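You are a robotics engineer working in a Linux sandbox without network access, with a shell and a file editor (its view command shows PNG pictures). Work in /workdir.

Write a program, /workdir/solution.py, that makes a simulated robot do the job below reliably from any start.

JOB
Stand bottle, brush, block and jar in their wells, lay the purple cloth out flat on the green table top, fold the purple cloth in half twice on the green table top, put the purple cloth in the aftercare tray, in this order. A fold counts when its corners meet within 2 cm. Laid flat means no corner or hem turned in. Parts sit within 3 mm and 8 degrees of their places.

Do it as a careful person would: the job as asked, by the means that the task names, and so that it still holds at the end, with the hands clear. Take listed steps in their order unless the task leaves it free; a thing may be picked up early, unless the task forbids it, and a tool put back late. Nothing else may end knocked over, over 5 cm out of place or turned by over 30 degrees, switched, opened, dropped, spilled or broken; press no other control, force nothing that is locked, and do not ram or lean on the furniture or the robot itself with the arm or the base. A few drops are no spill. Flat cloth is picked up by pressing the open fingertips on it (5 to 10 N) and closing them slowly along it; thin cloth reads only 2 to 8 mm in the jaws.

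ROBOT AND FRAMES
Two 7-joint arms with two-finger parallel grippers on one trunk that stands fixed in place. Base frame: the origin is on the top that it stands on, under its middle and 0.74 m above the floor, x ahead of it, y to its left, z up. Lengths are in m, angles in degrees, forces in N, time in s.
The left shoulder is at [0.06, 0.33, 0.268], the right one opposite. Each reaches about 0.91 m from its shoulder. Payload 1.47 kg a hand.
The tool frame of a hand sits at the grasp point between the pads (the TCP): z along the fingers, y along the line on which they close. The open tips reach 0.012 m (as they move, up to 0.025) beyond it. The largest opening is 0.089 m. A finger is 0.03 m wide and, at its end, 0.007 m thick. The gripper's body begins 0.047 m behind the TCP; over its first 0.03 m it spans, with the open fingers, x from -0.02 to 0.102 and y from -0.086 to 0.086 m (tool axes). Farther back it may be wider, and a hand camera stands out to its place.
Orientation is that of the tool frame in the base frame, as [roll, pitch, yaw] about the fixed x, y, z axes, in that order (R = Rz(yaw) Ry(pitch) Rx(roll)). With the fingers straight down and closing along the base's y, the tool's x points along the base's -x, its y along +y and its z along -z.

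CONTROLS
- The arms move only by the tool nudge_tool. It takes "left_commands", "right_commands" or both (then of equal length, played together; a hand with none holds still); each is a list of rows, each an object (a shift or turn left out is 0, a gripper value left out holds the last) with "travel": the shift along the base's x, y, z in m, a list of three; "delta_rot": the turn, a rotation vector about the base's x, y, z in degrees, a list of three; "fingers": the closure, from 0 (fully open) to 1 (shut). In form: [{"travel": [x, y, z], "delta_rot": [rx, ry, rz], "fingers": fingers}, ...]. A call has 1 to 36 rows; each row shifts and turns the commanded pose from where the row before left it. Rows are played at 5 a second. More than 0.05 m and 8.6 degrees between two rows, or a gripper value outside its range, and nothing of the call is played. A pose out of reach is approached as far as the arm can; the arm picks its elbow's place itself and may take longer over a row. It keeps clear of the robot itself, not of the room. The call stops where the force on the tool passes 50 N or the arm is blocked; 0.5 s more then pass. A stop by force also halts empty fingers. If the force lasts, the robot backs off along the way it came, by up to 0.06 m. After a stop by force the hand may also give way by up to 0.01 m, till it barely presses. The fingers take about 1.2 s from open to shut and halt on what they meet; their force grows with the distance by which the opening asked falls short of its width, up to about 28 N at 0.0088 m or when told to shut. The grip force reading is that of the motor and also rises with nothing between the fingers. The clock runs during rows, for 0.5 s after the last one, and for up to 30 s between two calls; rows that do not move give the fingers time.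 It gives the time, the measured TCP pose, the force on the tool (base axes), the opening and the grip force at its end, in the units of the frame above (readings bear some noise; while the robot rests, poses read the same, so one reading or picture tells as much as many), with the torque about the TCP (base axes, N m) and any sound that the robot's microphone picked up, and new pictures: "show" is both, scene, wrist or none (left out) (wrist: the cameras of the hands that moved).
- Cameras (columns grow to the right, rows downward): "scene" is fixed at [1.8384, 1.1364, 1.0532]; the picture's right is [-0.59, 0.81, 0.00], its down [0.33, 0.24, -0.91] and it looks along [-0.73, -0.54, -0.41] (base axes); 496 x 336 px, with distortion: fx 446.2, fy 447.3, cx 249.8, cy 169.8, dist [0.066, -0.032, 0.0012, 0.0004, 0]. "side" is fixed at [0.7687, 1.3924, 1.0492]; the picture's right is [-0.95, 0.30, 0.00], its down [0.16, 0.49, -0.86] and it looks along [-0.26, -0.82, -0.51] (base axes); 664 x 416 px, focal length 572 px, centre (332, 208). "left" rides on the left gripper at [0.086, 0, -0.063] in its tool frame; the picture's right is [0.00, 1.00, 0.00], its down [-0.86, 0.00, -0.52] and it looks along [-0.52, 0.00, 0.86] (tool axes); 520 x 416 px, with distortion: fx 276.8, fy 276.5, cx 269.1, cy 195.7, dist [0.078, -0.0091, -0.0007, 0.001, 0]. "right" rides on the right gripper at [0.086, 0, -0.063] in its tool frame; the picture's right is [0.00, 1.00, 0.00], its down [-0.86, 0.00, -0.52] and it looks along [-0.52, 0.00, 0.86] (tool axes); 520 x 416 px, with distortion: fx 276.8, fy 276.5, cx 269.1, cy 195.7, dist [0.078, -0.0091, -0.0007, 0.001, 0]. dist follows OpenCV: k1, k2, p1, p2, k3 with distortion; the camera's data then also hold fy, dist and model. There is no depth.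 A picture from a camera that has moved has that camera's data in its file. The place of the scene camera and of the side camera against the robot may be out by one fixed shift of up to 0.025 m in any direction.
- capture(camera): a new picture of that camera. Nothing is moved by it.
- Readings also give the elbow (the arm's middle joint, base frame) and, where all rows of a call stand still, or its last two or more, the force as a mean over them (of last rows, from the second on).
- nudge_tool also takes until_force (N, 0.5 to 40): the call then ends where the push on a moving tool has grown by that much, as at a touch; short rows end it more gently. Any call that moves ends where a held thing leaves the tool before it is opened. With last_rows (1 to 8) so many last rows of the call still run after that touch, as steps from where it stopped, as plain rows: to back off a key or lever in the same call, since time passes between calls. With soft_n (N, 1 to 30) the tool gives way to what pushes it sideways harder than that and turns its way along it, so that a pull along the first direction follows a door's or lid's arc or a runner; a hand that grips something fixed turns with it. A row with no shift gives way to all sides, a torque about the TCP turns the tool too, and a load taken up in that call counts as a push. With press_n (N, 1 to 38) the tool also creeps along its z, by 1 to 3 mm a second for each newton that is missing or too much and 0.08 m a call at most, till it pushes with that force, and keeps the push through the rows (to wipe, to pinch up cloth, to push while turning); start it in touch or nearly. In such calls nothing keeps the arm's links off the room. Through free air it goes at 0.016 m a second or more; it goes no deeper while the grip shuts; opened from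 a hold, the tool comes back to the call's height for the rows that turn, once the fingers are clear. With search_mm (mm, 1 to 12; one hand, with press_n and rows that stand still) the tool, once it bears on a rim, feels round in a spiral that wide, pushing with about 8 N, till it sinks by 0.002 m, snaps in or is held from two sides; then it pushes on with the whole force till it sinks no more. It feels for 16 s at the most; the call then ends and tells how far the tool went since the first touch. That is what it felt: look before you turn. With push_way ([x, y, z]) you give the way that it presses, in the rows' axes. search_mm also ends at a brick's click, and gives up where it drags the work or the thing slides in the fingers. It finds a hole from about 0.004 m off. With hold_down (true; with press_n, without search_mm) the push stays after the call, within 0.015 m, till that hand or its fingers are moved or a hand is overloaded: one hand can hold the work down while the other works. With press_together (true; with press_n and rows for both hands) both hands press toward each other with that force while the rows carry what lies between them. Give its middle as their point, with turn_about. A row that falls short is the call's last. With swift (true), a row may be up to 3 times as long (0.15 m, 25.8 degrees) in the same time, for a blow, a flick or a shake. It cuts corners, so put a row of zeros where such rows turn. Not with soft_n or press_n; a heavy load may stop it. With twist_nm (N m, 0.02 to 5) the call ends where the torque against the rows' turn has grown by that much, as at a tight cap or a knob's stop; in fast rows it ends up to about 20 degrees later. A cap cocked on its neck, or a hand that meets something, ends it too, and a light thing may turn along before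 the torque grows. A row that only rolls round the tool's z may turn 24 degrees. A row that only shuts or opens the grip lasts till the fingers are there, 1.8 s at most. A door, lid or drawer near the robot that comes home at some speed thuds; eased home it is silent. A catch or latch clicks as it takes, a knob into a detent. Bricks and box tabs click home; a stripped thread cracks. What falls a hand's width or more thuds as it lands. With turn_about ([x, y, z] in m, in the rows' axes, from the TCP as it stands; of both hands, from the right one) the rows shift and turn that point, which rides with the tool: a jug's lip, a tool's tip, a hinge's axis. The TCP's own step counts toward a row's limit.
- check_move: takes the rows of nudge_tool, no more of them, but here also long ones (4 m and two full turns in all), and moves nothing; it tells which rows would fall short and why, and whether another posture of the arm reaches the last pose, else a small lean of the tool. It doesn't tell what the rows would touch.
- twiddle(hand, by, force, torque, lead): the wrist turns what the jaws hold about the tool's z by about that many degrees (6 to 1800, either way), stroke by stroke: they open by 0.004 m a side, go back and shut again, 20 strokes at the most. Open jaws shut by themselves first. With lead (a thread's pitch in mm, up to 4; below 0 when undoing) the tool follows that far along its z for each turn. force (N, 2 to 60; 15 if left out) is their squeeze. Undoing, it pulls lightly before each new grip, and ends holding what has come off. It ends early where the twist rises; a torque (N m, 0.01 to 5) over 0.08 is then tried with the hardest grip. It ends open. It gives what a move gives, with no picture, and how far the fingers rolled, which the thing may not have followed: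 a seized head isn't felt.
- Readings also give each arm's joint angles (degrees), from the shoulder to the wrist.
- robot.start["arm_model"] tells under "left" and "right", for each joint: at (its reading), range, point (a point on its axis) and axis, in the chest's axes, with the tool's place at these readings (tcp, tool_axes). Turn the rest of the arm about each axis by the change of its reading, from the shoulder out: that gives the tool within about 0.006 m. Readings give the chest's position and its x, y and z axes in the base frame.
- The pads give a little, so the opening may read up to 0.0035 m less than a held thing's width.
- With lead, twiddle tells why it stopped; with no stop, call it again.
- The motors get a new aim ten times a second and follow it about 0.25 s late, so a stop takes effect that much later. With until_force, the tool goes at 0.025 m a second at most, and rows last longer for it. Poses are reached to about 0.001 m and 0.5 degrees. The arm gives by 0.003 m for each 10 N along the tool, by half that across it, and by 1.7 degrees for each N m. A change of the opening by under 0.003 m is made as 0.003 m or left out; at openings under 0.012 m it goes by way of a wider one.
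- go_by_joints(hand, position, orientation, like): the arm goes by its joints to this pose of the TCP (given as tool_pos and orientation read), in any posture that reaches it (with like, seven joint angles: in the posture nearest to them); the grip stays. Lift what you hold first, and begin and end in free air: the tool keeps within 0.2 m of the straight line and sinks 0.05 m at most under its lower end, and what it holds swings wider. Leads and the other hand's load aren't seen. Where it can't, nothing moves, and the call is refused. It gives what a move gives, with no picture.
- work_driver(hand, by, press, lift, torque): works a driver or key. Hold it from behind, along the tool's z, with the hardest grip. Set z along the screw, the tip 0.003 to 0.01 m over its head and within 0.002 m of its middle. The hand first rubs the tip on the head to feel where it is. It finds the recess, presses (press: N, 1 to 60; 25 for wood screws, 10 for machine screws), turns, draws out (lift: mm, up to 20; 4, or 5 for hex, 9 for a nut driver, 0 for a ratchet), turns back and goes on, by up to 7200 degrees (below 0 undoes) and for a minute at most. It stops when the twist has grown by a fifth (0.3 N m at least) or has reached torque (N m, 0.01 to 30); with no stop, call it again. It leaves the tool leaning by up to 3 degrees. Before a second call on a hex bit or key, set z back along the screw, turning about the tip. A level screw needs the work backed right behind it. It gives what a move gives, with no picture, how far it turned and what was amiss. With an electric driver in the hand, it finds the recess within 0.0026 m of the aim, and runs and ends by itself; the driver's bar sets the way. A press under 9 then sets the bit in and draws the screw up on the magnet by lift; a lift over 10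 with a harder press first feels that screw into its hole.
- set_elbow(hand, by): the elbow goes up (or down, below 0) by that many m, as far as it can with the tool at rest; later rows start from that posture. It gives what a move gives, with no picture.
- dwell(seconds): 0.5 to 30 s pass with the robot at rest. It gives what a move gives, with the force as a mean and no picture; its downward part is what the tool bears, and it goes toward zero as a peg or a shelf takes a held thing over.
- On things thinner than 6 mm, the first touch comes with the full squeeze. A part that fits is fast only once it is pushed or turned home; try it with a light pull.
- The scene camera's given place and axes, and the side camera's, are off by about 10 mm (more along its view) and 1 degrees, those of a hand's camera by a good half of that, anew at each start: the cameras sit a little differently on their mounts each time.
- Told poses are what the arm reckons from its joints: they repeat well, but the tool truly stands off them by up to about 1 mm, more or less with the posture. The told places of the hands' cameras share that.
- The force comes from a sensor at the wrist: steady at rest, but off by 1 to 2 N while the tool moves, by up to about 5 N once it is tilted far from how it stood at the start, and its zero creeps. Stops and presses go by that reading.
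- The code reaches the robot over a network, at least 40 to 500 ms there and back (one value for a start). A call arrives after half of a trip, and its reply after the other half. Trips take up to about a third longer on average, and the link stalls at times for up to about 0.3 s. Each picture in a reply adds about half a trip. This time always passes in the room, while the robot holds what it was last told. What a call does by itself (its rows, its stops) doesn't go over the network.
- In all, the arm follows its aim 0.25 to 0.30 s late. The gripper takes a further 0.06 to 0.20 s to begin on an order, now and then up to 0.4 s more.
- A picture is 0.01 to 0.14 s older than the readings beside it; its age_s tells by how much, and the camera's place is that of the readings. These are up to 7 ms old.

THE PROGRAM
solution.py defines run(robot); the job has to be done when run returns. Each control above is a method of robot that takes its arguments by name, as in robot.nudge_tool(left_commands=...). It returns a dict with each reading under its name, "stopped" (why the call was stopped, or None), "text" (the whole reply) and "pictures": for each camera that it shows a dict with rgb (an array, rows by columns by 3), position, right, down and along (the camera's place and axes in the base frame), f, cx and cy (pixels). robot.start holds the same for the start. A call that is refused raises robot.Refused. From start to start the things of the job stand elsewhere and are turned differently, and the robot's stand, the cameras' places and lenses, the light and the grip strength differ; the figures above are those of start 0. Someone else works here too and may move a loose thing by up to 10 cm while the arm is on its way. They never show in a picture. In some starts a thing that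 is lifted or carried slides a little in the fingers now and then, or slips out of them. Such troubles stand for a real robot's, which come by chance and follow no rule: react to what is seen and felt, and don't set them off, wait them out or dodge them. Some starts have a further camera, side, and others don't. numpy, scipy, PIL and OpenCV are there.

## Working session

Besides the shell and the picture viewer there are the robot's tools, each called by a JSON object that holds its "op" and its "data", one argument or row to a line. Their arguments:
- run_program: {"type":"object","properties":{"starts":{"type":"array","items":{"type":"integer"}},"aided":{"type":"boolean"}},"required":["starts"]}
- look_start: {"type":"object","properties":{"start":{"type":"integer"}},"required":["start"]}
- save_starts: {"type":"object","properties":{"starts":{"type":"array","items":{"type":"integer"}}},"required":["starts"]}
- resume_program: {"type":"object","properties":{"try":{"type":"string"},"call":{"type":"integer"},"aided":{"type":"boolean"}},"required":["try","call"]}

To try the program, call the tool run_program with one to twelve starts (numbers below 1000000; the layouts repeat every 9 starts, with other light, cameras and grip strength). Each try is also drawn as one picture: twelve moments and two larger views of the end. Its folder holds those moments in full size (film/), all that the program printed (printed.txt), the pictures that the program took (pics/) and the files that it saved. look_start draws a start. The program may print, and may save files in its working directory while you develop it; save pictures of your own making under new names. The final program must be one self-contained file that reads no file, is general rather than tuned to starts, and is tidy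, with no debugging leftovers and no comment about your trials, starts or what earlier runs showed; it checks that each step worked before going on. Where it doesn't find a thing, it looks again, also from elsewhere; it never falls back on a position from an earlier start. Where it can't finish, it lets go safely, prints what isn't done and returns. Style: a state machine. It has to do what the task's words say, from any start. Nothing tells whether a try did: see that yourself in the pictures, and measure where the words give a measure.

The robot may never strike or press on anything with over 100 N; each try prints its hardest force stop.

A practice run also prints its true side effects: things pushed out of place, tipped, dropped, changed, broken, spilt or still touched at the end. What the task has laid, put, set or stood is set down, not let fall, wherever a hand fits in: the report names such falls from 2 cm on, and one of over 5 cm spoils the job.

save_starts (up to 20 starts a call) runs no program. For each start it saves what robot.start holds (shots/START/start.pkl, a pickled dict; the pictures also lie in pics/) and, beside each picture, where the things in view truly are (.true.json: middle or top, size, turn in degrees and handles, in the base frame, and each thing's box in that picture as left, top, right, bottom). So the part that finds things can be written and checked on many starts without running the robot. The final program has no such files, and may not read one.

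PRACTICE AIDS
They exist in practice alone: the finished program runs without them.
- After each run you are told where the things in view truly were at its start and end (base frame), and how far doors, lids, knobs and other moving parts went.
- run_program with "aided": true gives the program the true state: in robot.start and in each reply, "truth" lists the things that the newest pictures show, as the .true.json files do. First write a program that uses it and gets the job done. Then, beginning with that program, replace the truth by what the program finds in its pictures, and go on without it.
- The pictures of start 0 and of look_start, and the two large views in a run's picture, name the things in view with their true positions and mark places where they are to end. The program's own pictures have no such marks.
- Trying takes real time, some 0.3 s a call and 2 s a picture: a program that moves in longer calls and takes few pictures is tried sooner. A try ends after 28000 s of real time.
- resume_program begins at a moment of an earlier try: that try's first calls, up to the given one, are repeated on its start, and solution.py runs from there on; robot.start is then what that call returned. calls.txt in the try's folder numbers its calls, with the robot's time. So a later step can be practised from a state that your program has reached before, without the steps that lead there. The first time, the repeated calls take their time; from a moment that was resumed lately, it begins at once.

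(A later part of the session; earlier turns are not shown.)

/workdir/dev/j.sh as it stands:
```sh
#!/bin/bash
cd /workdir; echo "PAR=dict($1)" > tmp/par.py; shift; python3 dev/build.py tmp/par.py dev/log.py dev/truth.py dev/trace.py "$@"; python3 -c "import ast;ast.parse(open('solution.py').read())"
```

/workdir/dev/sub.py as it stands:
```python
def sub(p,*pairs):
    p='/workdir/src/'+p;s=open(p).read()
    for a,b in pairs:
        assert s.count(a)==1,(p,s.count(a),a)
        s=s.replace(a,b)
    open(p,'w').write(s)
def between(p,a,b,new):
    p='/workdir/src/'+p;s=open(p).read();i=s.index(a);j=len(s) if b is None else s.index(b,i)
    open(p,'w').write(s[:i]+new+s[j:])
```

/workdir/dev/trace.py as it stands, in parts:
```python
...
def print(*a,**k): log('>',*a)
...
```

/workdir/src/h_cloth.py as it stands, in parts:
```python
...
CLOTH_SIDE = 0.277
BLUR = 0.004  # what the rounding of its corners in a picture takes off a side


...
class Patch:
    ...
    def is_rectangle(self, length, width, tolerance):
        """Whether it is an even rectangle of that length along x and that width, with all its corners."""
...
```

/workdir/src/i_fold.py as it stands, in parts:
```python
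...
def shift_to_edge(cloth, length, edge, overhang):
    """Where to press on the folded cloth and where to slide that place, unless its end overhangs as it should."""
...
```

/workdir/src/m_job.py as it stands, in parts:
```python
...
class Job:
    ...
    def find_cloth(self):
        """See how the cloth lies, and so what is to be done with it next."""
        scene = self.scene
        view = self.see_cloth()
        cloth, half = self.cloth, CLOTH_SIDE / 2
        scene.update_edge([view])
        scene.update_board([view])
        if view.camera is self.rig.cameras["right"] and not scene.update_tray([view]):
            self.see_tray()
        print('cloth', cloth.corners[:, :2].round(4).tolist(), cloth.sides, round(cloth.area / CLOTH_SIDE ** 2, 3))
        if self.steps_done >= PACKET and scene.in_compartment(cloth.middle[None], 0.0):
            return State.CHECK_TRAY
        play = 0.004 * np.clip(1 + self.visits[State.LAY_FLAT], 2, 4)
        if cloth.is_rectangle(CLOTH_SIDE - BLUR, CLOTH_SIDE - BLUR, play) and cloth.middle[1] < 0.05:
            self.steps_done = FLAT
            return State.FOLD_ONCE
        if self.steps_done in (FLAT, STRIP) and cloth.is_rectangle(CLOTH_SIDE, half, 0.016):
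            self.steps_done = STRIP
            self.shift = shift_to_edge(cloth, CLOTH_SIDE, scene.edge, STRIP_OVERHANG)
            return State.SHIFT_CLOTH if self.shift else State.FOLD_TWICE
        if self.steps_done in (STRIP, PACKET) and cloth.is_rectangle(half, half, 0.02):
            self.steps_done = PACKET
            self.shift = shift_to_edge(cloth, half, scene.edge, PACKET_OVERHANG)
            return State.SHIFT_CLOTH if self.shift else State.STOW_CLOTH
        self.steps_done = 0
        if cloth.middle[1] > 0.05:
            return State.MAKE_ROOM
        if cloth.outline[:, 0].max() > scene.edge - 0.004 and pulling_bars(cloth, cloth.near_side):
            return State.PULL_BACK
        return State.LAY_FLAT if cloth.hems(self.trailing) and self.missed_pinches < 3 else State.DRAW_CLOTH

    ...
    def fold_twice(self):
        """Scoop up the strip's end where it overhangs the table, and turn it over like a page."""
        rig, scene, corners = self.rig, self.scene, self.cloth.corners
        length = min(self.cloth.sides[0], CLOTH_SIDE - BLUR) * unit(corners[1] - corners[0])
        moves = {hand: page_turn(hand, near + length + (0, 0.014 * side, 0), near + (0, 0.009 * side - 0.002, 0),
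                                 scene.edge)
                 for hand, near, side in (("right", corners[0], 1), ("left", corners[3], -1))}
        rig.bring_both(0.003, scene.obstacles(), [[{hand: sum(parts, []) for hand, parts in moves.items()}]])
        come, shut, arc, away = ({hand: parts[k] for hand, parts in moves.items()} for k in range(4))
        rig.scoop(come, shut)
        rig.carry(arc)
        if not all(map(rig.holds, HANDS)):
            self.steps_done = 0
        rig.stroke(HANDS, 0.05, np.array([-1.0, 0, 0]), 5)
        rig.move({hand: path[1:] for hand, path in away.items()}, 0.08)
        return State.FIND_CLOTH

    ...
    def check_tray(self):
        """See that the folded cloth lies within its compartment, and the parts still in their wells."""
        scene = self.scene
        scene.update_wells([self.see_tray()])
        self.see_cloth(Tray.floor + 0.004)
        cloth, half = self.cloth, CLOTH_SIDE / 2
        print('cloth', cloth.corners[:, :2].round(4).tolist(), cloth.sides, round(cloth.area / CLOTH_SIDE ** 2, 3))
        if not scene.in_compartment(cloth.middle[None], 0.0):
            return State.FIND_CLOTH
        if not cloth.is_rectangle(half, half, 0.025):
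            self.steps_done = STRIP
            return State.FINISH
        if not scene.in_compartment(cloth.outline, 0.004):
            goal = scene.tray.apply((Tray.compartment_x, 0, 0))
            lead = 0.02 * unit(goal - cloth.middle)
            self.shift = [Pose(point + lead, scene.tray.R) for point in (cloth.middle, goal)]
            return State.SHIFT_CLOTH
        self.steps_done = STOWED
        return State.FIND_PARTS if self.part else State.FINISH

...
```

```bash
cd /workdir; cat > tmp/a.py <<'EOF'
import glob,re,sys,numpy as np,collections,cv2
np.set_printoptions(precision=0,suppress=True,linewidth=200)
R=collections.defaultdict(list)
for run in '081 085 090 099 108 112 113'.split():
  for f in sorted(glob.glob('/workdir/runs/%s_*/log.txt'%run)):
    L=open(f).read().split('\n');st='';act=''
    for i,l in enumerate(L):
        if l.startswith('STATE'):
            st=l.split()[1]
            if st in('FOLD_ONCE','FOLD_TWICE','STOW_CLOTH','DRAW_CLOTH','LAY_FLAT','PULL_BACK'): act=st
        if l.startswith('> cloth [[') and act in('FOLD_ONCE','FOLD_TWICE','STOW_CLOTH'):
            C=np.array(eval(l[8:l.index(']]')+2]));area=float(l.split()[-1])*0.277**2
            t=next((x for x in L[i:i+5] if x.startswith('> TRUE cloth [[')),None)
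            if not t: continue
            d=np.sort(eval(t.split('dist ')[1].split(' {')[0]))
            sp=d[1] if act=='FOLD_ONCE' else d[-1]
            s=np.linalg.norm(np.roll(C,-1,0)-C,axis=1);dg=np.linalg.norm(C[:2]-C[2:],axis=1)
            R[act].append((sp,f.split('/')[-2],np.r_[s,dg,(area-cv2.contourArea(C.astype(np.float32)))/(s.sum()/4)]*1000))
for k,v in R.items():
    v.sort(key=lambda e:e[0]);good=np.array([e[2] for e in v if e[0]<=15]);print(k,len(v),len(good));print(' min',good.min(0),'\n med',np.median(good,0),'\n max',good.max(0))
    for e in v:
        if e[0]>15: print('   ',*e)
EOF
python3 tmp/a.py
```

```text
FOLD_ONCE 139 128
 min [273. 124. 270. 125. 303. 302.  -3.] 
 med [278. 140. 281. 135. 315. 308.   1.] 
 max [287. 144. 285. 138. 322. 324.  10.]
    22 113_start141 [276. 136. 281. 140. 305. 316.   2.]
    23 090_start97 [277. 137. 280. 135. 314. 306.   3.]
    23 090_start97 [276. 143. 281. 134. 315. 307.  -1.]
    23 090_start99 [277. 137. 281. 137. 314. 306.   2.]
    23 113_start141 [276. 139. 284. 138. 308. 316.   1.]
    24 090_start99 [274. 142. 281. 136. 312. 308.   0.]
    79 099_start104 [272. 163. 284. 138. 328. 303.   3.]
    170 108_start121 [235. 164. 164. 130. 221. 268.  18.]
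    175 108_start127 [200. 124. 234. 138. 280. 222.  21.]
    178 113_start127 [228. 140. 193. 134. 284. 210.  -3.]
    188 113_start121 [251. 118. 219. 128. 255. 274.  32.]
FOLD_TWICE 135 108
 min [121. 136. 124. 121. 179. 193.  -2.] 
 med [141. 143. 139. 138. 194. 203.   2.] 
 max [149. 149. 147. 149. 200. 208.  10.]
    16 081_start75 [133. 143. 135. 146. 190. 203.   1.]
    16 081_start75 [138. 146. 138. 146. 195. 206.   1.]
    16 085_start89 [145. 142. 139. 137. 198. 200.   2.]
    16 090_start96 [141. 143. 140. 137. 193. 204.   2.]
    16 090_start96 [148. 148. 140. 136. 198. 206.   2.]
    16 090_start96 [147. 147. 140. 138. 198. 207.   1.]
    16 108_start119 [145. 142. 136. 138. 197. 199.   0.]
    17 081_start77 [129. 140. 139. 149. 193. 201.   4.]
    17 081_start77 [137. 145. 138. 150. 198. 205.   2.]
    17 108_start117 [140. 142. 135. 142. 192. 203.   2.]
    17 108_start117 [143. 145. 136. 142. 198. 202.   1.]
    17 108_start119 [140. 140. 136. 138. 194. 197.   2.]
    20 113_start123 [135. 143. 136. 142. 191. 202.   3.]
    21 113_start123 [130. 141. 130. 141. 181. 201.   7.]
    21 113_start141 [132. 142. 136. 150. 191. 206.   5.]
    22 113_start141 [133. 141. 128. 149. 188. 202.   5.]
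    23 090_start99 [136. 140. 138. 144. 193. 201.   2.]
    23 090_start99 [138. 144. 138. 143. 195. 203.   1.]
    25 090_start97 [144. 145. 139. 136. 197. 203.   1.]
    27 090_start97 [141. 141. 139. 136. 191. 202.   2.]
    90 113_start110 [132. 142. 128. 154. 193. 200.   9.]
    108 108_start110 [139. 146. 130. 150. 199. 201.   7.]
    108 108_start122 [143. 144. 141. 138. 200. 200.   4.]
    109 108_start110 [138. 141. 130. 149. 195. 200.   7.]
    118 108_start122 [140. 142. 139. 138. 197. 198.   5.]
    126 113_start122 [138. 142. 127. 148. 195. 199.   6.]
    273 085_start89 [273. 142. 284. 136. 317. 305.  -1.]
STOW_CLOTH 66 52
 min [134. 120. 131. 113. 190. 177.   0.] 
 med [139. 138. 138. 137. 200. 191.   3.] 
 max [142. 142. 148. 141. 203. 194.   9.]
    16 081_start77 [138. 137. 147. 132. 202. 191.   3.]
    16 112_start128 [137. 140. 128. 140. 196. 189.   8.]
    17 081_start72 [136. 139. 139. 139. 199. 192.   4.]
    17 099_start112 [138. 134. 134. 140. 196. 190.   4.]
    17 112_start137 [139. 145. 124. 139. 196. 191.   7.]
    17 113_start127 [140. 138. 137. 142. 202. 192.   2.]
    19 108_start119 [138. 135. 134. 142. 197. 191.   2.]
    20 108_start117 [137. 138. 132. 138. 196. 190.   5.]
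    28 113_start123 [138. 130. 136. 135. 192. 189.   6.]
    29 099_start116 [134. 135. 128. 147. 195. 190.  10.]
    32 113_start141 [134. 132. 165. 117. 203. 184.  14.]
    32 113_start141 [137. 134. 166. 119. 206. 186.  14.]
    105 108_start110 [136. 127. 146. 139. 197. 189.   7.]
    110 108_start122 [140. 139. 135. 140. 196. 195.   5.]
```

```bash
cd /workdir; cat > tmp/e.py <<'EOF'
exec(open('/workdir/dev/sub.py').read())
sub('m_job.py',
("""        cloth, half = self.cloth, CLOTH_SIDE / 2
        scene.update_edge""","""        cloth = self.cloth
        scene.update_edge"""),
("cloth.is_rectangle(CLOTH_SIDE - BLUR, CLOTH_SIDE - BLUR, play)","cloth.is_rectangle(*FLAT_SIZE, play)"),
("cloth.is_rectangle(CLOTH_SIDE, half, 0.016)","cloth.is_rectangle(*STRIP_SIZE, 0.015)"),
("cloth.is_rectangle(half, half, 0.02)","cloth.is_rectangle(*PACKET_SIZE, 0.017)"),
("shift_to_edge(cloth, half, scene.edge","shift_to_edge(cloth, CLOTH_SIDE / 2, scene.edge"),
("        cloth, half = self.cloth, CLOTH_SIDE / 2\n        print","        cloth = self.cloth\n        print"),
("cloth.is_rectangle(half, half, 0.025)","cloth.is_rectangle(*PACKET_SIZE, 0.025)"),
("CLOTH_SIDE - BLUR) * unit","FLAT_SIZE[0]) * unit"))
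sub('h_cloth.py',("BLUR = 0.004  # what the rounding of its corners in a picture takes off a side\n",
"""# Its outline in a picture, where the corners look rounded: flat, folded once and folded twice.
FLAT_SIZE, STRIP_SIZE, PACKET_SIZE = (0.273, 0.273), (0.277, 0.135), (0.135, 0.135)
"""))
EOF
python3 tmp/e.py; grep -n "BLUR\|half" src/m_job.py; dev/j.sh ""
```

```text
(no output)
```

{"op": "run_program", "data": {
  "starts": [140,142,143,144,145,146,147,148,149,150,151,152],
  "aided": true
}}

```text
start 140: the program ran to its end; ended at 455 s after 214 calls; force stops 0; side effects: none; picture: runs/114_start140/film.png
truly, at the start (base frame, m): aftercare tray middle [0.379, -0.384, 0.014], turned 90.0 degrees; chain wash bottle middle [0.257, -0.12, 0.04], turned 106.0 degrees; chain brush middle [0.313, -0.132, 0.038], turned 110.0 degrees; buffing block middle [0.405, -0.221, 0.03], turned 89.0 degrees; polish jar middle [0.464, -0.135, 0.021], turned 109.0 degrees; purple cloth middle [0.341, 0.23, 0.014], its own corners [[0.463, 0.172, 0.006], [0.462, 0.318, 0.006], [0.196, 0.299, 0.008], [0.204, 0.143, 0.007]], 60% lying open; green table top top [0.185, -0.073, 0.0], turned -90.0 degrees; aftercare tray top [0.411, -0.384, 0.004], turned -90.0 degrees; wooden tray middle [0.338, 0.216, 0.009], turned 93.0 degrees
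truly, at the end (base frame, m): aftercare tray middle [0.379, -0.384, 0.014], turned 90.0 degrees; chain wash bottle middle [0.287, -0.452, 0.044], turned 106.0 degrees; chain brush middle [0.286, -0.409, 0.042], turned 114.0 degrees; buffing block middle [0.287, -0.372, 0.034], turned 90.0 degrees; polish jar middle [0.288, -0.322, 0.025], turned 107.0 degrees; purple cloth middle [0.415, -0.386, 0.008], its own corners [[0.347, -0.319, 0.007], [0.349, -0.317, 0.009], [0.346, -0.326, 0.01], [0.35, -0.322, 0.005]], 27% lying open; green table top top [0.185, -0.073, 0.0], turned -90.0 degrees; aftercare tray top [0.411, -0.384, 0.004], turned -90.0 degrees; wooden tray middle [0.339, 0.216, 0.009], turned 93.0 degrees; battery pack middle [0.27, 0.468, 0.025], turned 90.0 degrees; red lead middle [0.385, 0.538, 0.003]; yellow lead middle [0.465, 0.538, 0.003]; lens stand middle [0.269, 0.57, 0.055], turned 90.0 degrees

start 142: the program ran to its end; ended at 550 s after 237 calls; force stops 0; side effects: none; picture: runs/114_start142/film.png
truly, at the start (base frame, m): aftercare tray middle [0.372, -0.402, 0.014], turned 93.0 degrees; chain wash bottle middle [0.273, -0.257, 0.04], turned 66.0 degrees; chain brush middle [0.23, -0.166, 0.038], turned 57.0 degrees; buffing block middle [0.356, -0.131, 0.03], turned 54.0 degrees; polish jar middle [0.493, -0.118, 0.021], turned 116.0 degrees; purple cloth middle [0.341, 0.233, 0.011], its own corners [[0.443, 0.186, 0.003], [0.467, 0.328, 0.003], [0.196, 0.299, 0.001], [0.204, 0.145, 0.007]], 61% lying open; green table top top [0.185, -0.072, 0.0], turned -90.0 degrees; aftercare tray top [0.404, -0.4, 0.004], turned -87.0 degrees; wooden tray middle [0.262, 0.129, 0.009], turned 84.0 degrees
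truly, at the end (base frame, m): aftercare tray middle [0.372, -0.404, 0.014], turned 93.0 degrees; chain wash bottle middle [0.283, -0.476, 0.044], turned 65.0 degrees; chain brush middle [0.281, -0.434, 0.042], turned 11.0 degrees; buffing block middle [0.279, -0.397, 0.034], turned 92.0 degrees; polish jar middle [0.278, -0.347, 0.025], turned 116.0 degrees; purple cloth middle [0.406, -0.402, 0.008], its own corners [[0.328, -0.344, 0.008], [0.338, -0.338, 0.009], [0.336, -0.347, 0.01], [0.334, -0.346, 0.005]], 28% lying open; green table top top [0.185, -0.072, 0.0], turned -90.0 degrees; aftercare tray top [0.404, -0.403, 0.004], turned -87.0 degrees; wooden tray middle [0.262, 0.129, 0.009], turned 84.0 degrees; battery pack middle [0.27, 0.468, 0.025], turned 90.0 degrees; red lead middle [0.385, 0.538, 0.003]; yellow lead middle [0.465, 0.538, 0.003]; lens stand middle [0.269, 0.57, 0.055], turned 90.0 degrees

start 143: the program ran to its end; ended at 582 s after 251 calls; force stops 0; side effects: none; picture: runs/114_start143/film.png
truly, at the start (base frame, m): aftercare tray middle [0.301, -0.399, 0.014], turned 85.0 degrees; chain wash bottle middle [0.176, -0.23, 0.04], turned 62.0 degrees; chain brush middle [0.257, -0.221, 0.038], turned 96.0 degrees; buffing block middle [0.328, -0.251, 0.03], turned 90.0 degrees; polish jar middle [0.472, -0.19, 0.021], turned 129.0 degrees; purple cloth middle [0.341, 0.238, 0.01], its own corners [[0.447, 0.18, 0.001], [0.468, 0.328, 0.003], [0.196, 0.3, 0.001], [0.207, 0.143, 0.007]], 61% lying open; green table top top [0.185, -0.073, 0.0], turned -90.0 degrees; aftercare tray top [0.333, -0.401, 0.004], turned -95.0 degrees; wooden tray middle [0.272, 0.119, 0.009], turned 103.0 degrees
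truly, at the end (base frame, m): aftercare tray middle [0.299, -0.4, 0.014], turned 85.0 degrees; chain wash bottle middle [0.202, -0.458, 0.044], turned 61.0 degrees; chain brush middle [0.205, -0.416, 0.042], turned 50.0 degrees; buffing block middle [0.208, -0.379, 0.034], turned 84.0 degrees; polish jar middle [0.214, -0.331, 0.025], turned 138.0 degrees; purple cloth middle [0.33, -0.407, 0.008], its own corners [[0.261, -0.339, 0.008], [0.268, -0.336, 0.008], [0.265, -0.344, 0.011], [0.265, -0.342, 0.005]], 28% lying open; green table top top [0.185, -0.073, 0.0], turned -90.0 degrees; aftercare tray top [0.331, -0.403, 0.004], turned -95.0 degrees; wooden tray middle [0.272, 0.139, 0.009], turned 98.0 degrees; battery pack middle [0.27, 0.468, 0.025], turned 90.0 degrees; red lead middle [0.385, 0.538, 0.003]; yellow lead middle [0.465, 0.538, 0.003]; lens stand middle [0.269, 0.57, 0.055], turned 90.0 degrees

start 144: the program ran to its end; ended at 579 s after 227 calls; force stops 0; side effects: none; picture: runs/114_start144/film.png
truly, at the start (base frame, m): aftercare tray middle [0.339, -0.394, 0.014], turned 86.0 degrees; chain wash bottle middle [0.187, -0.213, 0.04], turned 103.0 degrees; chain brush middle [0.267, -0.153, 0.038], turned 98.0 degrees; buffing block middle [0.357, -0.254, 0.03], turned 100.0 degrees; polish jar middle [0.466, -0.193, 0.021], turned 91.0 degrees; purple cloth middle [0.341, 0.232, 0.013], its own corners [[0.457, 0.168, 0.001], [0.467, 0.328, 0.003], [0.196, 0.3, 0.001], [0.206, 0.143, 0.007]], 62% lying open; green table top top [0.185, -0.072, 0.0], turned -90.0 degrees; aftercare tray top [0.371, -0.396, 0.004], turned -94.0 degrees; wooden tray middle [0.228, 0.145, 0.009], turned 85.0 degrees
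truly, at the end (base frame, m): aftercare tray middle [0.338, -0.394, 0.014], turned 85.0 degrees; chain wash bottle middle [0.241, -0.453, 0.044], turned 102.0 degrees; chain brush middle [0.244, -0.411, 0.042], turned 77.0 degrees; buffing block middle [0.248, -0.373, 0.034], turned 84.0 degrees; polish jar middle [0.252, -0.325, 0.025], turned 90.0 degrees; purple cloth middle [0.373, -0.398, 0.008], its own corners [[0.312, -0.323, 0.007], [0.315, -0.322, 0.009], [0.307, -0.337, 0.009], [0.315, -0.328, 0.005]], 27% lying open; green table top top [0.185, -0.072, 0.0], turned -90.0 degrees; aftercare tray top [0.37, -0.397, 0.004], turned -95.0 degrees; wooden tray middle [0.227, 0.152, 0.009], turned 86.0 degrees; battery pack middle [0.27, 0.468, 0.025], turned 90.0 degrees; red lead middle [0.385, 0.538, 0.003]; yellow lead middle [0.465, 0.538, 0.003]; lens stand middle [0.269, 0.57, 0.055], turned 90.0 degrees

start 145: the program ran to its end; ended at 539 s after 225 calls; force stops 0; side effects: none; picture: runs/114_start145/film.png
truly, at the start (base frame, m): aftercare tray middle [0.288, -0.376, 0.014], turned 89.0 degrees; chain wash bottle middle [0.164, -0.109, 0.04], turned 126.0 degrees; chain brush middle [0.238, -0.128, 0.038], turned 94.0 degrees; buffing block middle [0.415, -0.167, 0.03], turned 61.0 degrees; polish jar middle [0.486, -0.286, 0.021], turned 66.0 degrees; purple cloth middle [0.341, 0.232, 0.012], its own corners [[0.458, 0.135, 0.026], [0.464, 0.327, 0.003], [0.195, 0.302, 0.001], [0.205, 0.142, 0.007]], 63% lying open; green table top top [0.185, -0.073, 0.0], turned -90.0 degrees; aftercare tray top [0.32, -0.376, 0.004], turned -91.0 degrees; wooden tray middle [0.299, 0.153, 0.009], turned 81.0 degrees
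truly, at the end (base frame, m): aftercare tray middle [0.287, -0.376, 0.014], turned 88.0 degrees; chain wash bottle middle [0.192, -0.441, 0.044], turned 124.0 degrees; chain brush middle [0.194, -0.398, 0.042], turned 73.0 degrees; buffing block middle [0.195, -0.361, 0.034], turned 88.0 degrees; polish jar middle [0.196, -0.313, 0.025], turned 65.0 degrees; purple cloth middle [0.322, -0.378, 0.008], its own corners [[0.254, -0.311, 0.008], [0.258, -0.308, 0.01], [0.255, -0.316, 0.011], [0.258, -0.314, 0.005]], 27% lying open; green table top top [0.185, -0.073, 0.0], turned -90.0 degrees; aftercare tray top [0.319, -0.377, 0.004], turned -92.0 degrees; wooden tray middle [0.299, 0.153, 0.009], turned 81.0 degrees; battery pack middle [0.27, 0.468, 0.025], turned 90.0 degrees; red lead middle [0.385, 0.538, 0.003]; yellow lead middle [0.465, 0.538, 0.003]; lens stand middle [0.269, 0.57, 0.055], turned 90.0 degrees

start 146: the program ran to its end; ended at 482 s after 212 calls; force stops 0; side effects: none; picture: runs/114_start146/film.png
truly, at the start (base frame, m): aftercare tray middle [0.357, -0.382, 0.014], turned 88.0 degrees; chain wash bottle middle [0.359, -0.16, 0.04], turned 76.0 degrees; chain brush middle [0.26, -0.176, 0.038], turned 77.0 degrees; buffing block middle [0.353, -0.112, 0.03], turned 113.0 degrees; polish jar middle [0.442, -0.112, 0.021], turned 86.0 degrees; purple cloth middle [0.341, 0.232, 0.013], its own corners [[0.453, 0.169, 0.001], [0.467, 0.329, 0.003], [0.196, 0.301, 0.001], [0.205, 0.143, 0.007]], 61% lying open; green table top top [0.185, -0.072, 0.0], turned -90.0 degrees; aftercare tray top [0.389, -0.383, 0.004], turned -92.0 degrees; wooden tray middle [0.245, 0.145, 0.009], turned 82.0 degrees
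truly, at the end (base frame, m): aftercare tray middle [0.357, -0.385, 0.014], turned 86.0 degrees; chain wash bottle middle [0.26, -0.446, 0.044], turned 74.0 degrees; chain brush middle [0.264, -0.404, 0.042], turned 5.0 degrees; buffing block middle [0.266, -0.366, 0.034], turned 85.0 degrees; polish jar middle [0.27, -0.318, 0.025], turned 86.0 degrees; purple cloth middle [0.39, -0.387, 0.008], its own corners [[0.328, -0.317, 0.007], [0.325, -0.315, 0.009], [0.323, -0.325, 0.01], [0.332, -0.319, 0.005]], 28% lying open; green table top top [0.185, -0.072, 0.0], turned -90.0 degrees; aftercare tray top [0.389, -0.388, 0.004], turned -94.0 degrees; wooden tray middle [0.245, 0.145, 0.009], turned 82.0 degrees; battery pack middle [0.27, 0.468, 0.025], turned 90.0 degrees; red lead middle [0.385, 0.538, 0.003]; yellow lead middle [0.465, 0.538, 0.003]; lens stand middle [0.269, 0.57, 0.055], turned 90.0 degrees

start 147: the program ran to its end; ended at 595 s after 232 calls; force stops 0; side effects: none; picture: runs/114_start147/film.png
truly, at the start (base frame, m): aftercare tray middle [0.369, -0.384, 0.014], turned 89.0 degrees; chain wash bottle middle [0.346, -0.155, 0.04], turned 124.0 degrees; chain brush middle [0.2, -0.131, 0.038], turned 78.0 degrees; buffing block middle [0.333, -0.235, 0.03], turned 71.0 degrees; polish jar middle [0.481, -0.157, 0.021], turned 67.0 degrees; purple cloth middle [0.341, 0.231, 0.015], its own corners [[0.459, 0.183, 0.006], [0.465, 0.319, 0.023], [0.198, 0.301, 0.006], [0.205, 0.143, 0.007]], 60% lying open; green table top top [0.185, -0.072, 0.0], turned -90.0 degrees; aftercare tray top [0.401, -0.384, 0.004], turned -91.0 degrees; wooden tray middle [0.303, 0.222, 0.009], turned 91.0 degrees
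truly, at the end (base frame, m): aftercare tray middle [0.366, -0.39, 0.014], turned 86.0 degrees; chain wash bottle middle [0.27, -0.452, 0.044], turned 120.0 degrees; chain brush middle [0.272, -0.41, 0.042], turned 20.0 degrees; buffing block middle [0.274, -0.372, 0.034], turned 87.0 degrees; polish jar middle [0.278, -0.324, 0.025], turned 66.0 degrees; purple cloth middle [0.398, -0.396, 0.008], its own corners [[0.332, -0.325, 0.007], [0.337, -0.323, 0.009], [0.335, -0.331, 0.01], [0.334, -0.33, 0.005]], 27% lying open; green table top top [0.185, -0.072, 0.0], turned -90.0 degrees; aftercare tray top [0.398, -0.392, 0.004], turned -94.0 degrees; wooden tray middle [0.303, 0.222, 0.009], turned 91.0 degrees; battery pack middle [0.27, 0.468, 0.025], turned 90.0 degrees; red lead middle [0.385, 0.538, 0.003]; yellow lead middle [0.465, 0.538, 0.003]; lens stand middle [0.269, 0.57, 0.055], turned 90.0 degrees

start 148: the program ran to its end; ended at 493 s after 213 calls; force stops 0; side effects: none; picture: runs/114_start148/film.png
truly, at the start (base frame, m): aftercare tray middle [0.339, -0.39, 0.014], turned 84.0 degrees; chain wash bottle middle [0.207, -0.148, 0.04], turned 53.0 degrees; chain brush middle [0.245, -0.201, 0.038], turned 113.0 degrees; buffing block middle [0.321, -0.172, 0.03], turned 81.0 degrees; polish jar middle [0.432, -0.148, 0.021], turned 116.0 degrees; purple cloth middle [0.341, 0.232, 0.013], its own corners [[0.452, 0.19, 0.009], [0.468, 0.327, 0.003], [0.196, 0.3, 0.001], [0.204, 0.144, 0.007]], 61% lying open; green table top top [0.185, -0.072, 0.0], turned -90.0 degrees; aftercare tray top [0.371, -0.393, 0.004], turned -96.0 degrees; wooden tray middle [0.271, 0.138, 0.009], turned 94.0 degrees
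truly, at the end (base frame, m): aftercare tray middle [0.339, -0.39, 0.014], turned 85.0 degrees; chain wash bottle middle [0.241, -0.449, 0.044], turned 54.0 degrees; chain brush middle [0.245, -0.408, 0.042], turned 70.0 degrees; buffing block middle [0.248, -0.369, 0.034], turned 85.0 degrees; polish jar middle [0.253, -0.321, 0.025], turned 116.0 degrees; purple cloth middle [0.373, -0.393, 0.008], its own corners [[0.31, -0.319, 0.007], [0.316, -0.317, 0.009], [0.312, -0.326, 0.011], [0.314, -0.323, 0.005]], 27% lying open; green table top top [0.185, -0.072, 0.0], turned -90.0 degrees; aftercare tray top [0.371, -0.393, 0.004], turned -95.0 degrees; wooden tray middle [0.271, 0.138, 0.009], turned 94.0 degrees; battery pack middle [0.27, 0.468, 0.025], turned 90.0 degrees; red lead middle [0.385, 0.538, 0.003]; yellow lead middle [0.465, 0.538, 0.003]; lens stand middle [0.269, 0.57, 0.055], turned 90.0 degrees

start 149: the program ran to its end; ended at 481 s after 227 calls; force stops 0; side effects: none; picture: runs/114_start149/film.png
truly, at the start (base frame, m): aftercare tray middle [0.379, -0.384, 0.014], turned 90.0 degrees; chain wash bottle middle [0.257, -0.12, 0.04], turned 106.0 degrees; chain brush middle [0.313, -0.132, 0.038], turned 110.0 degrees; buffing block middle [0.405, -0.221, 0.03], turned 89.0 degrees; polish jar middle [0.464, -0.135, 0.021], turned 109.0 degrees; purple cloth middle [0.341, 0.23, 0.014], its own corners [[0.463, 0.172, 0.006], [0.462, 0.318, 0.006], [0.196, 0.299, 0.008], [0.204, 0.143, 0.007]], 60% lying open; green table top top [0.185, -0.072, 0.0], turned -90.0 degrees; aftercare tray top [0.411, -0.384, 0.004], turned -90.0 degrees; wooden tray middle [0.338, 0.216, 0.009], turned 93.0 degrees
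truly, at the end (base frame, m): aftercare tray middle [0.379, -0.383, 0.014], turned 90.0 degrees; chain wash bottle middle [0.287, -0.45, 0.044], turned 106.0 degrees; chain brush middle [0.287, -0.408, 0.042], turned 110.0 degrees; buffing block middle [0.287, -0.371, 0.034], turned 90.0 degrees; polish jar middle [0.288, -0.321, 0.025], turned 109.0 degrees; purple cloth middle [0.413, -0.386, 0.008], its own corners [[0.344, -0.322, 0.007], [0.343, -0.32, 0.008], [0.342, -0.326, 0.01], [0.346, -0.324, 0.005]], 27% lying open; green table top top [0.185, -0.072, 0.0], turned -90.0 degrees; aftercare tray top [0.411, -0.383, 0.004], turned -90.0 degrees; wooden tray middle [0.339, 0.216, 0.009], turned 93.0 degrees; battery pack middle [0.27, 0.468, 0.025], turned 90.0 degrees; red lead middle [0.385, 0.538, 0.003]; yellow lead middle [0.465, 0.538, 0.003]; lens stand middle [0.269, 0.57, 0.055], turned 90.0 degrees

start 150: the program ran to its end; ended at 490 s after 232 calls; force stops 0; side effects: none; picture: runs/114_start150/film.png
truly, at the start (base frame, m): aftercare tray middle [0.378, -0.397, 0.014], turned 88.0 degrees; chain wash bottle middle [0.306, -0.148, 0.04], turned 52.0 degrees; chain brush middle [0.245, -0.127, 0.038], turned 65.0 degrees; buffing block middle [0.349, -0.235, 0.03], turned 117.0 degrees; polish jar middle [0.416, -0.135, 0.021], turned 98.0 degrees; purple cloth middle [0.341, 0.235, 0.011], its own corners [[0.455, 0.157, 0.001], [0.467, 0.328, 0.003], [0.196, 0.299, 0.001], [0.208, 0.145, 0.006]], 61% lying open; green table top top [0.185, -0.073, 0.0], turned -90.0 degrees; aftercare tray top [0.41, -0.398, 0.004], turned -92.0 degrees; wooden tray middle [0.277, 0.115, 0.009], turned 70.0 degrees
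truly, at the end (base frame, m): aftercare tray middle [0.376, -0.399, 0.014], turned 88.0 degrees; chain wash bottle middle [0.281, -0.463, 0.044], turned 52.0 degrees; chain brush middle [0.283, -0.421, 0.042], turned 45.0 degrees; buffing block middle [0.285, -0.384, 0.034], turned 87.0 degrees; polish jar middle [0.287, -0.335, 0.025], turned 98.0 degrees; purple cloth middle [0.411, -0.401, 0.008], its own corners [[0.344, -0.333, 0.007], [0.345, -0.331, 0.009], [0.342, -0.34, 0.01], [0.35, -0.333, 0.005]], 27% lying open; green table top top [0.185, -0.073, 0.0], turned -90.0 degrees; aftercare tray top [0.408, -0.401, 0.004], turned -92.0 degrees; wooden tray middle [0.281, 0.152, 0.009], turned 79.0 degrees; battery pack middle [0.27, 0.468, 0.025], turned 90.0 degrees; red lead middle [0.385, 0.538, 0.003]; yellow lead middle [0.465, 0.538, 0.003]; lens stand middle [0.269, 0.57, 0.055], turned 90.0 degrees

start 151: the program ran to its end; ended at 550 s after 272 calls; force stops 0; side effects: none; picture: runs/114_start151/film.png
truly, at the start (base frame, m): aftercare tray middle [0.372, -0.402, 0.014], turned 93.0 degrees; chain wash bottle middle [0.273, -0.257, 0.04], turned 66.0 degrees; chain brush middle [0.23, -0.166, 0.038], turned 57.0 degrees; buffing block middle [0.356, -0.131, 0.03], turned 54.0 degrees; polish jar middle [0.493, -0.118, 0.021], turned 116.0 degrees; purple cloth middle [0.341, 0.233, 0.011], its own corners [[0.443, 0.186, 0.003], [0.467, 0.327, 0.003], [0.196, 0.299, 0.001], [0.204, 0.145, 0.007]], 61% lying open; green table top top [0.185, -0.073, 0.0], turned -90.0 degrees; aftercare tray top [0.404, -0.4, 0.004], turned -87.0 degrees; wooden tray middle [0.262, 0.129, 0.009], turned 84.0 degrees
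truly, at the end (base frame, m): aftercare tray middle [0.371, -0.403, 0.014], turned 91.0 degrees; chain wash bottle middle [0.281, -0.473, 0.044], turned 65.0 degrees; chain brush middle [0.279, -0.431, 0.042], turned 10.0 degrees; buffing block middle [0.278, -0.393, 0.034], turned 91.0 degrees; polish jar middle [0.277, -0.345, 0.025], turned 138.0 degrees; purple cloth middle [0.406, -0.404, 0.008], its own corners [[0.334, -0.341, 0.007], [0.34, -0.337, 0.009], [0.338, -0.345, 0.01], [0.339, -0.344, 0.005]], 27% lying open; green table top top [0.185, -0.073, 0.0], turned -90.0 degrees; aftercare tray top [0.403, -0.403, 0.004], turned -89.0 degrees; wooden tray middle [0.262, 0.129, 0.009], turned 84.0 degrees; battery pack middle [0.27, 0.468, 0.025], turned 90.0 degrees; red lead middle [0.385, 0.538, 0.003]; yellow lead middle [0.465, 0.538, 0.003]; lens stand middle [0.269, 0.57, 0.055], turned 90.0 degrees

start 152: the program ran to its end; ended at 650 s after 264 calls; force stops 0; side effects: none; picture: runs/114_start152/film.png
truly, at the start (base frame, m): aftercare tray middle [0.301, -0.399, 0.014], turned 85.0 degrees; chain wash bottle middle [0.176, -0.23, 0.04], turned 62.0 degrees; chain brush middle [0.257, -0.221, 0.038], turned 96.0 degrees; buffing block middle [0.328, -0.251, 0.03], turned 90.0 degrees; polish jar middle [0.472, -0.19, 0.021], turned 129.0 degrees; purple cloth middle [0.341, 0.238, 0.01], its own corners [[0.447, 0.18, 0.001], [0.468, 0.328, 0.003], [0.196, 0.3, 0.001], [0.207, 0.143, 0.007]], 61% lying open; green table top top [0.185, -0.072, 0.0], turned -90.0 degrees; aftercare tray top [0.333, -0.401, 0.004], turned -95.0 degrees; wooden tray middle [0.272, 0.119, 0.009], turned 103.0 degrees
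truly, at the end (base frame, m): aftercare tray middle [0.305, -0.403, 0.014], turned 85.0 degrees; chain wash bottle middle [0.208, -0.461, 0.044], turned 65.0 degrees; chain brush middle [0.21, -0.419, 0.042], turned 50.0 degrees; buffing block middle [0.214, -0.382, 0.034], turned 84.0 degrees; polish jar middle [0.219, -0.334, 0.025], turned 128.0 degrees; purple cloth middle [0.339, -0.406, 0.008], its own corners [[0.271, -0.338, 0.008], [0.28, -0.333, 0.009], [0.278, -0.341, 0.011], [0.274, -0.339, 0.005]], 28% lying open; green table top top [0.185, -0.072, 0.0], turned -90.0 degrees; aftercare tray top [0.336, -0.406, 0.004], turned -95.0 degrees; wooden tray middle [0.272, 0.139, 0.009], turned 98.0 degrees; battery pack middle [0.27, 0.468, 0.025], turned 90.0 degrees; red lead middle [0.385, 0.538, 0.003]; yellow lead middle [0.465, 0.538, 0.003]; lens stand middle [0.269, 0.57, 0.055], turned 90.0 degrees
```

```bash
cd /workdir; python3 dev/sum.py 114; python3 dev/seat.py 114; grep -c "until_force': 3" runs/114_*/log.txt | head -3; grep -h "until_force': 3}.*STOP" runs/114_*/log.txt | cut -c1-200 | head
```

```text
114_start140 L5 Srgsrgsrgsrgsf.MD.L.P.1.h.(7)2.h.(13)Tc(10)!
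114_start142 L7 Srgsrgsrgsrrgsf.MD.L.P.1.h.(6)2.h.(14)Tc(12)!
114_start143 L8 SrgsrgsrgsrgXfrgsf.M.MD.L.P.1.h.(7)2.h.h.(10)Tc(9)!
      1 x CARRY_PART: stopped in row 5 (right hand): the held thing left the tool; the commanded pose is now
114_start144 L0 Srgsrgsrgsrgsf.MD.L.P.1.h.(5)2.h.(13)Tc(17)!
114_start145 L1 Srgsrgsrgsrgsf.MD.L.P.1.h.(6)2.h.(12)Tc(9)!
114_start146 L2 Srgsrgsrgsrgsf.MD.L.P.1.h.(6)2.h.(13)Tc(12)!
114_start147 L3 SrgsXBdfrgsrgsrgsrgsf.MD.L.P.1.h.(6)2.h.(9)Tc(9)!
      1 x SEAT_PART: the bottle does not go into its well
114_start148 L4 Srgsrgsrgsrgsf.MD.L.P.1.h.(5)2.h.(12)Tc(10)!
114_start149 L5 Sfrgsrgsrgsrgsf.MD.L.P.1.h.(5)2.h.(7)Tc(7)!
114_start150 L6 Srgsrgsrgsrgsf.M.MD.L.P.1.h.(7)2.h.(11)Tc(12)!
114_start151 L7 SrgsrgsrgsrrrgXfrgdfrgsf.MD.L.P.1.h.(7)2.h.(11)Tc(8)!
      1 x CARRY_PART: stopped in row 9 (right hand): the held thing left the tool; the commanded pose is now
114_start152 L8 SfrgsrgsrgsXBdfrgsrgsf.M.MD.L.P.1.h.(7)2.h.(13)Tc(10)!
      1 x SEAT_PART: the block does not go into its well
140  bot(-0.0,-1.2) bru(0.2,-0.7)S blo(0.2,-0.2) jar(-0.4,-0.8) [0.3 1.  0.  1.1]
142  bot(-0.3,-0.6) bru(-0.9,2.4)S[CHECK_PAR [0, -2]] blo(-0.3,-0.5)S jar(-1.1,-1.1) [0.8 0.4 0.5 1.2]
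143  bot(-0.1,-0.2) bru(-0.3,1.5)S blo(0.2,-1.1) jar(-0.4,-1.5)S [1.5 1.1 1.1 1.3]
144  bot(-1.1,-1.4) bru(0.4,-0.4) blo(0.4,-0.8) jar(-0.3,-1.0)S [0.7 0.2 1.2 0.4]
145  bot(0.8,-0.4) bru(-0.1,1.7)S blo(-0.4,0.7) jar(0.5,0.1)S [0.9 0.2 0.5 2.1]
146  bot(-0.3,0.4)S[CHECK_PAR [1, -2]] bru(0.1,1.0) blo(-0.0,1.1) jar(-0.1,-0.0)S [0.5 0.6 0.6 0.9]
147  bot(0.7,1.9)S[FIND_PART [-3, -2]] bot(0.6,-0.3) bru(0.0,-0.8)S[CHECK_PAR [1, -2]] blo(0.6,-0.2) jar(0.7,-0.6)S[CHECK_PAR [-1, -2]] [1.  1.4 1.1 1.8]
148  bot(-0.4,0.6) bru(-0.3,1.9)S blo(0.1,-0.9) jar(-0.7,-0.7) [0.6 0.9 1.1 0.4]
149  bot(0.1,-1.3) bru(0.5,-0.6) blo(-0.1,-0.9) jar(-0.5,-0.8) [0.7 0.2 0.  1.1]
150  bot(0.4,-0.4) bru(-0.2,0.3) blo(0.2,-0.8)S[CHECK_PAR [-1, -2]] jar(-0.6,0.4) [0.8 0.2 0.6 1. ]
151  bot(0.3,0.2) bru(-0.4,0.6) blo(0.2,-0.4) jar(-0.6,-0.9)S[CHECK_PAR [-1, -1]] [1.1 1.3 0.9 2.1]
152  bot(-1.3,-0.4) bru(-0.3,2.8)S blo(-0.1,-3.1)S[FIND_PART [4, -1]] blo(0.1,-0.5) jar(-0.6,0.1)S[CHECK_PAR [0, -2]] [1.5 1.6 1.1 0.4]
bottle 13 mean [-0.05, -0.24] sd [0.62, 0.85] search 2
brush 12 mean [-0.11, 0.81] sd [0.37, 1.21] search 7
block 13 mean [0.08, -0.58] sd [0.26, 0.95] search 3
jar 12 mean [-0.34, -0.57] sd [0.48, 0.56] search 7
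runs/114_start140/log.txt:8
runs/114_start142/log.txt:8
runs/114_start143/log.txt:9
  #30 94s nudge {'until_force': 3} r p[0.3465, -0.1552, 0.0684] F[0.1, -0.4, 0.9] w0.0296 q[-40, -26, 76, 153, 40, 40, -57] STOP stopped in row 10 (right hand): the force on the tool changed by as muc
  #110 201s nudge {'until_force': 3} r p[0.3717, -0.1341, 0.0324] F[-1.2, 0.1, 0.7] w0.0399 q[5, 12, 44, 149, -79, 51, -30] STOP stopped in row 10 (right hand): the force on the tool changed by as muc
  #73 196s nudge {'until_force': 3} r p[0.3268, -0.2466, 0.0569] F[0.3, -0.4, 1.1] w0.0299 q[-89, -40, 103, 135, -144, -45, 78] STOP stopped in row 13 (right hand): the force on the tool changed by as
```

```bash
cd /workdir; grep -n -m1 -B22 -A3 "does not go" runs/114_start147/log.txt | cut -c1-260; grep -n -m1 -B22 -A3 "does not go" runs/114_start152/log.txt | cut -c1-260; python3 dev/held.py 114
```

```text
31-  #18 51s nudge {'until_force': 6} r p[0.3474, -0.1549, 0.0562] F[-0.2, -0.1, -0.2] w0.0460 q[-47, -27, 84, 153, 45, 40, -60]  
32-  #19 53s nudge  r p[0.3474, -0.1549, 0.0562] F[-0.3, -0.2, 0.0] w0.0296 q[-47, -28, 84, 153, 45, 40, -60]  
33-  #20 capture right GRIP_PART
34-> foot 0.98 45 [0.0005 0.0007 0.    ]
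35-> in hand [0.86, 0.87]
36-STATE CARRY_PART 53.3 n 20
37-  #21 56s nudge  r p[0.3468, -0.155, 0.1044] F[-0.4, -0.1, -1.0] w0.0296 q[-36, -35, 69, 151, 43, 52, -60]  
38-  #22 60s nudge  r p[0.276, -0.4479, 0.1088] F[0.0, -0.3, -0.8] w0.0296 q[-57, -41, 34, 169, 28, 51, -108]  
39-  #23 62s nudge {'until_force': 3} r p[0.2763, -0.4477, 0.0925] F[0.8, -0.4, -0.1] w0.0296 q[-57, -38, 35, 170, 29, 46, -108]  
40-STATE SEAT_PART 61.8 n 23
41-  #24 capture right SEAT_PART
42-> in hand [0.45, 0.47]
43-> slide [-0.  0. -0.] [-0.  0. -0.]
44-> foot 0.76 45 [0.0004 0.0015 0.    ]
45-> foot 0.76 45 [0.0004 0.0015 0.    ]
46-> well 0.98 52 [0.0001 0.0005 0.    ]
47-> TRUE bottle err of held-seat (mm) [ 0.7  1.9 13.1]
48-> step [-0.0009 -0.0032 -0.0331] [-0.      0.      0.0193]
49-  #25 64s nudge  r p[0.2751, -0.4506, 0.0867] F[0.1, 0.3, -0.9] w0.0296 q[-58, -36, 35, 170, 28, 45, -108]  
50-  #26 66s nudge {'until_force': 5} r p[0.2753, -0.451, 0.0726] F[-0.1, 0.1, 0.4] w0.0296 q[-58, -33, 36, 171, 29, 40, -108] STOP stopped in row 7 (right hand): the force on the tool changed by as much as was asked 
51-  #27 83s nudge {'press_n': 6, 'search_mm': 4, 'push_way': [0, 0, -1]} r p[0.275, -0.4523, 0.0723] F[0.7, -0.6, 4.6] w0.0296 q[-55, -32, 32, 172, 27, 39, -107]  
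52-  #28 85s nudge  r p[0.2736, -0.4508, 0.0886] F[0.1, -0.4, -1.0] w0.0296 q[-55, -36, 31, 170, 25, 45, -106]  
53:> SEAT_PART: the bottle does not go into its well
54-STATE PUT_BACK_PART 85.3 n 28
55-  #29 91s nudge  r p[0.3459, -0.1545, 0.1036] F[0.1, -0.3, -0.8] w0.0296 q[-33, -32, 67, 152, 40, 49, -58]  
56-STATE SET_DOWN_PART 90.8 n 29
117-  #61 156s nudge {'until_force': 6} r p[0.3273, -0.2473, 0.0572] F[0.4, -0.1, 0.2] w0.0460 q[-87, -47, 98, 136, -136, -49, 68]  
118-  #62 159s nudge  r p[0.3274, -0.2472, 0.0572] F[0.5, -0.1, 0.2] w0.0299 q[-87, -47, 98, 136, -136, -49, 68]  
119-  #63 capture right GRIP_PART
120-> foot 0.96 46 [ 0.0002 -0.0011  0.    ]
121-> in hand [0.82, 0.83]
122-STATE CARRY_PART 158.8 n 63
123-  #64 161s nudge  r p[0.3277, -0.2471, 0.105] F[0.2, -0.2, 0.0] w0.0299 q[-82, -45, 89, 134, -142, -55, 71]  
124-  #65 164s nudge  r p[0.2096, -0.3763, 0.1095] F[0.3, 0.1, -0.1] w0.0299 q[-54, -33, 47, 160, -168, -42, 73]  
125-  #66 166s nudge {'until_force': 3} r p[0.2099, -0.3766, 0.0924] F[0.4, 0.0, -0.2] w0.0299 q[-55, -29, 51, 161, -168, -38, 77]  
126-STATE SEAT_PART 166.5 n 66
127-  #67 capture right SEAT_PART
128-> in hand [0.83, 0.84]
129-> slide [ 0.0011 -0.0005 -0.0011] [-0.0002  0.4028 -0.0007]
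130-> foot 1.0 47 [-0.0003  0.0008  0.    ]
131-> foot 1.0 47 [0.0001 0.     0.    ]
132-> well 0.82 152 [-0.0001  0.0002  0.    ]
133-> TRUE block err of held-seat (mm) [-0.1 -3.1 -2. ]
134-> step [ 0.0001  0.0011 -0.0299] [ 0.     -0.      0.1101]
135-  #68 168s nudge  r p[0.2099, -0.3752, 0.0904] F[0.7, -0.2, 0.1] w0.0299 q[-55, -29, 52, 161, -168, -37, 77]  
136-  #69 170s nudge {'until_force': 5} r p[0.2102, -0.3754, 0.0824] F[0.4, 0.0, 1.2] w0.0299 q[-56, -27, 54, 162, -169, -35, 79] STOP stopped in row 5 (right hand): the force on the tool changed by as much as was asked 
137-  #70 188s nudge {'press_n': 6, 'search_mm': 4, 'push_way': [0, 0, -1]} r p[0.2109, -0.3759, 0.0824] F[1.4, 0.2, 6.9] w0.0299 q[-56, -27, 53, 162, -169, -35, 78]  
138-  #71 190s nudge  r p[0.2091, -0.3751, 0.095] F[0.4, -0.3, -0.1] w0.0299 q[-53, -28, 50, 161, -170, -38, 80]  
139:> SEAT_PART: the block does not go into its well
140-STATE PUT_BACK_PART 190.0 n 71
141-  #72 193s nudge  r p[0.3266, -0.2459, 0.1064] F[0.4, -0.3, -0.1] w0.0299 q[-82, -38, 93, 133, -150, -52, 81]  
142-STATE SET_DOWN_PART 193.0 n 72
114_start140  brush  true [ 0.7 -0.2  3. ] 0.4° | est 4.0 | unslid s0.67 r4.0 e3.3 | slid s0.69 r0.5 e0.8 tilt 3.2 dz -0.5
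114_start140  block  true [ 0.1 -1.2  0.1] 0.1° | est 4.1 | unslid s1.00 r2.3 e0.1 | slid s0.95 r0.1 e1.2 tilt 1.2 dz 1.6
114_start142  block  true [0.2 1.  0.2] 0.1° | est 5.5 | unslid s0.97 r2.9 e0.1 | slid s0.77 r0.3 e1.3 tilt 2.2 dz 3.2
114_start146  bottle true [-0.1  0.  -0. ] 0.4° | est 3.1 | unslid s0.98 r0.7 e0.0 | slid s1.00 r2.3 e0.5 tilt 2.3 dz 0.1
114_start147  bottle true [  0.   -0.1 -12.3] 0.1° | est 0.0 | unslid s0.73 r1.7 e2.5 | slid s0.73 r1.7 e2.5 tilt 0.1 dz 12.3
114_start148  block  true [-1.   1.7 -0.7] 0.1° | est 0.4 | unslid s0.98 r0.4 e0.4 | slid s0.96 r0.1 e0.5 tilt 0.2 dz 0.8
50
```

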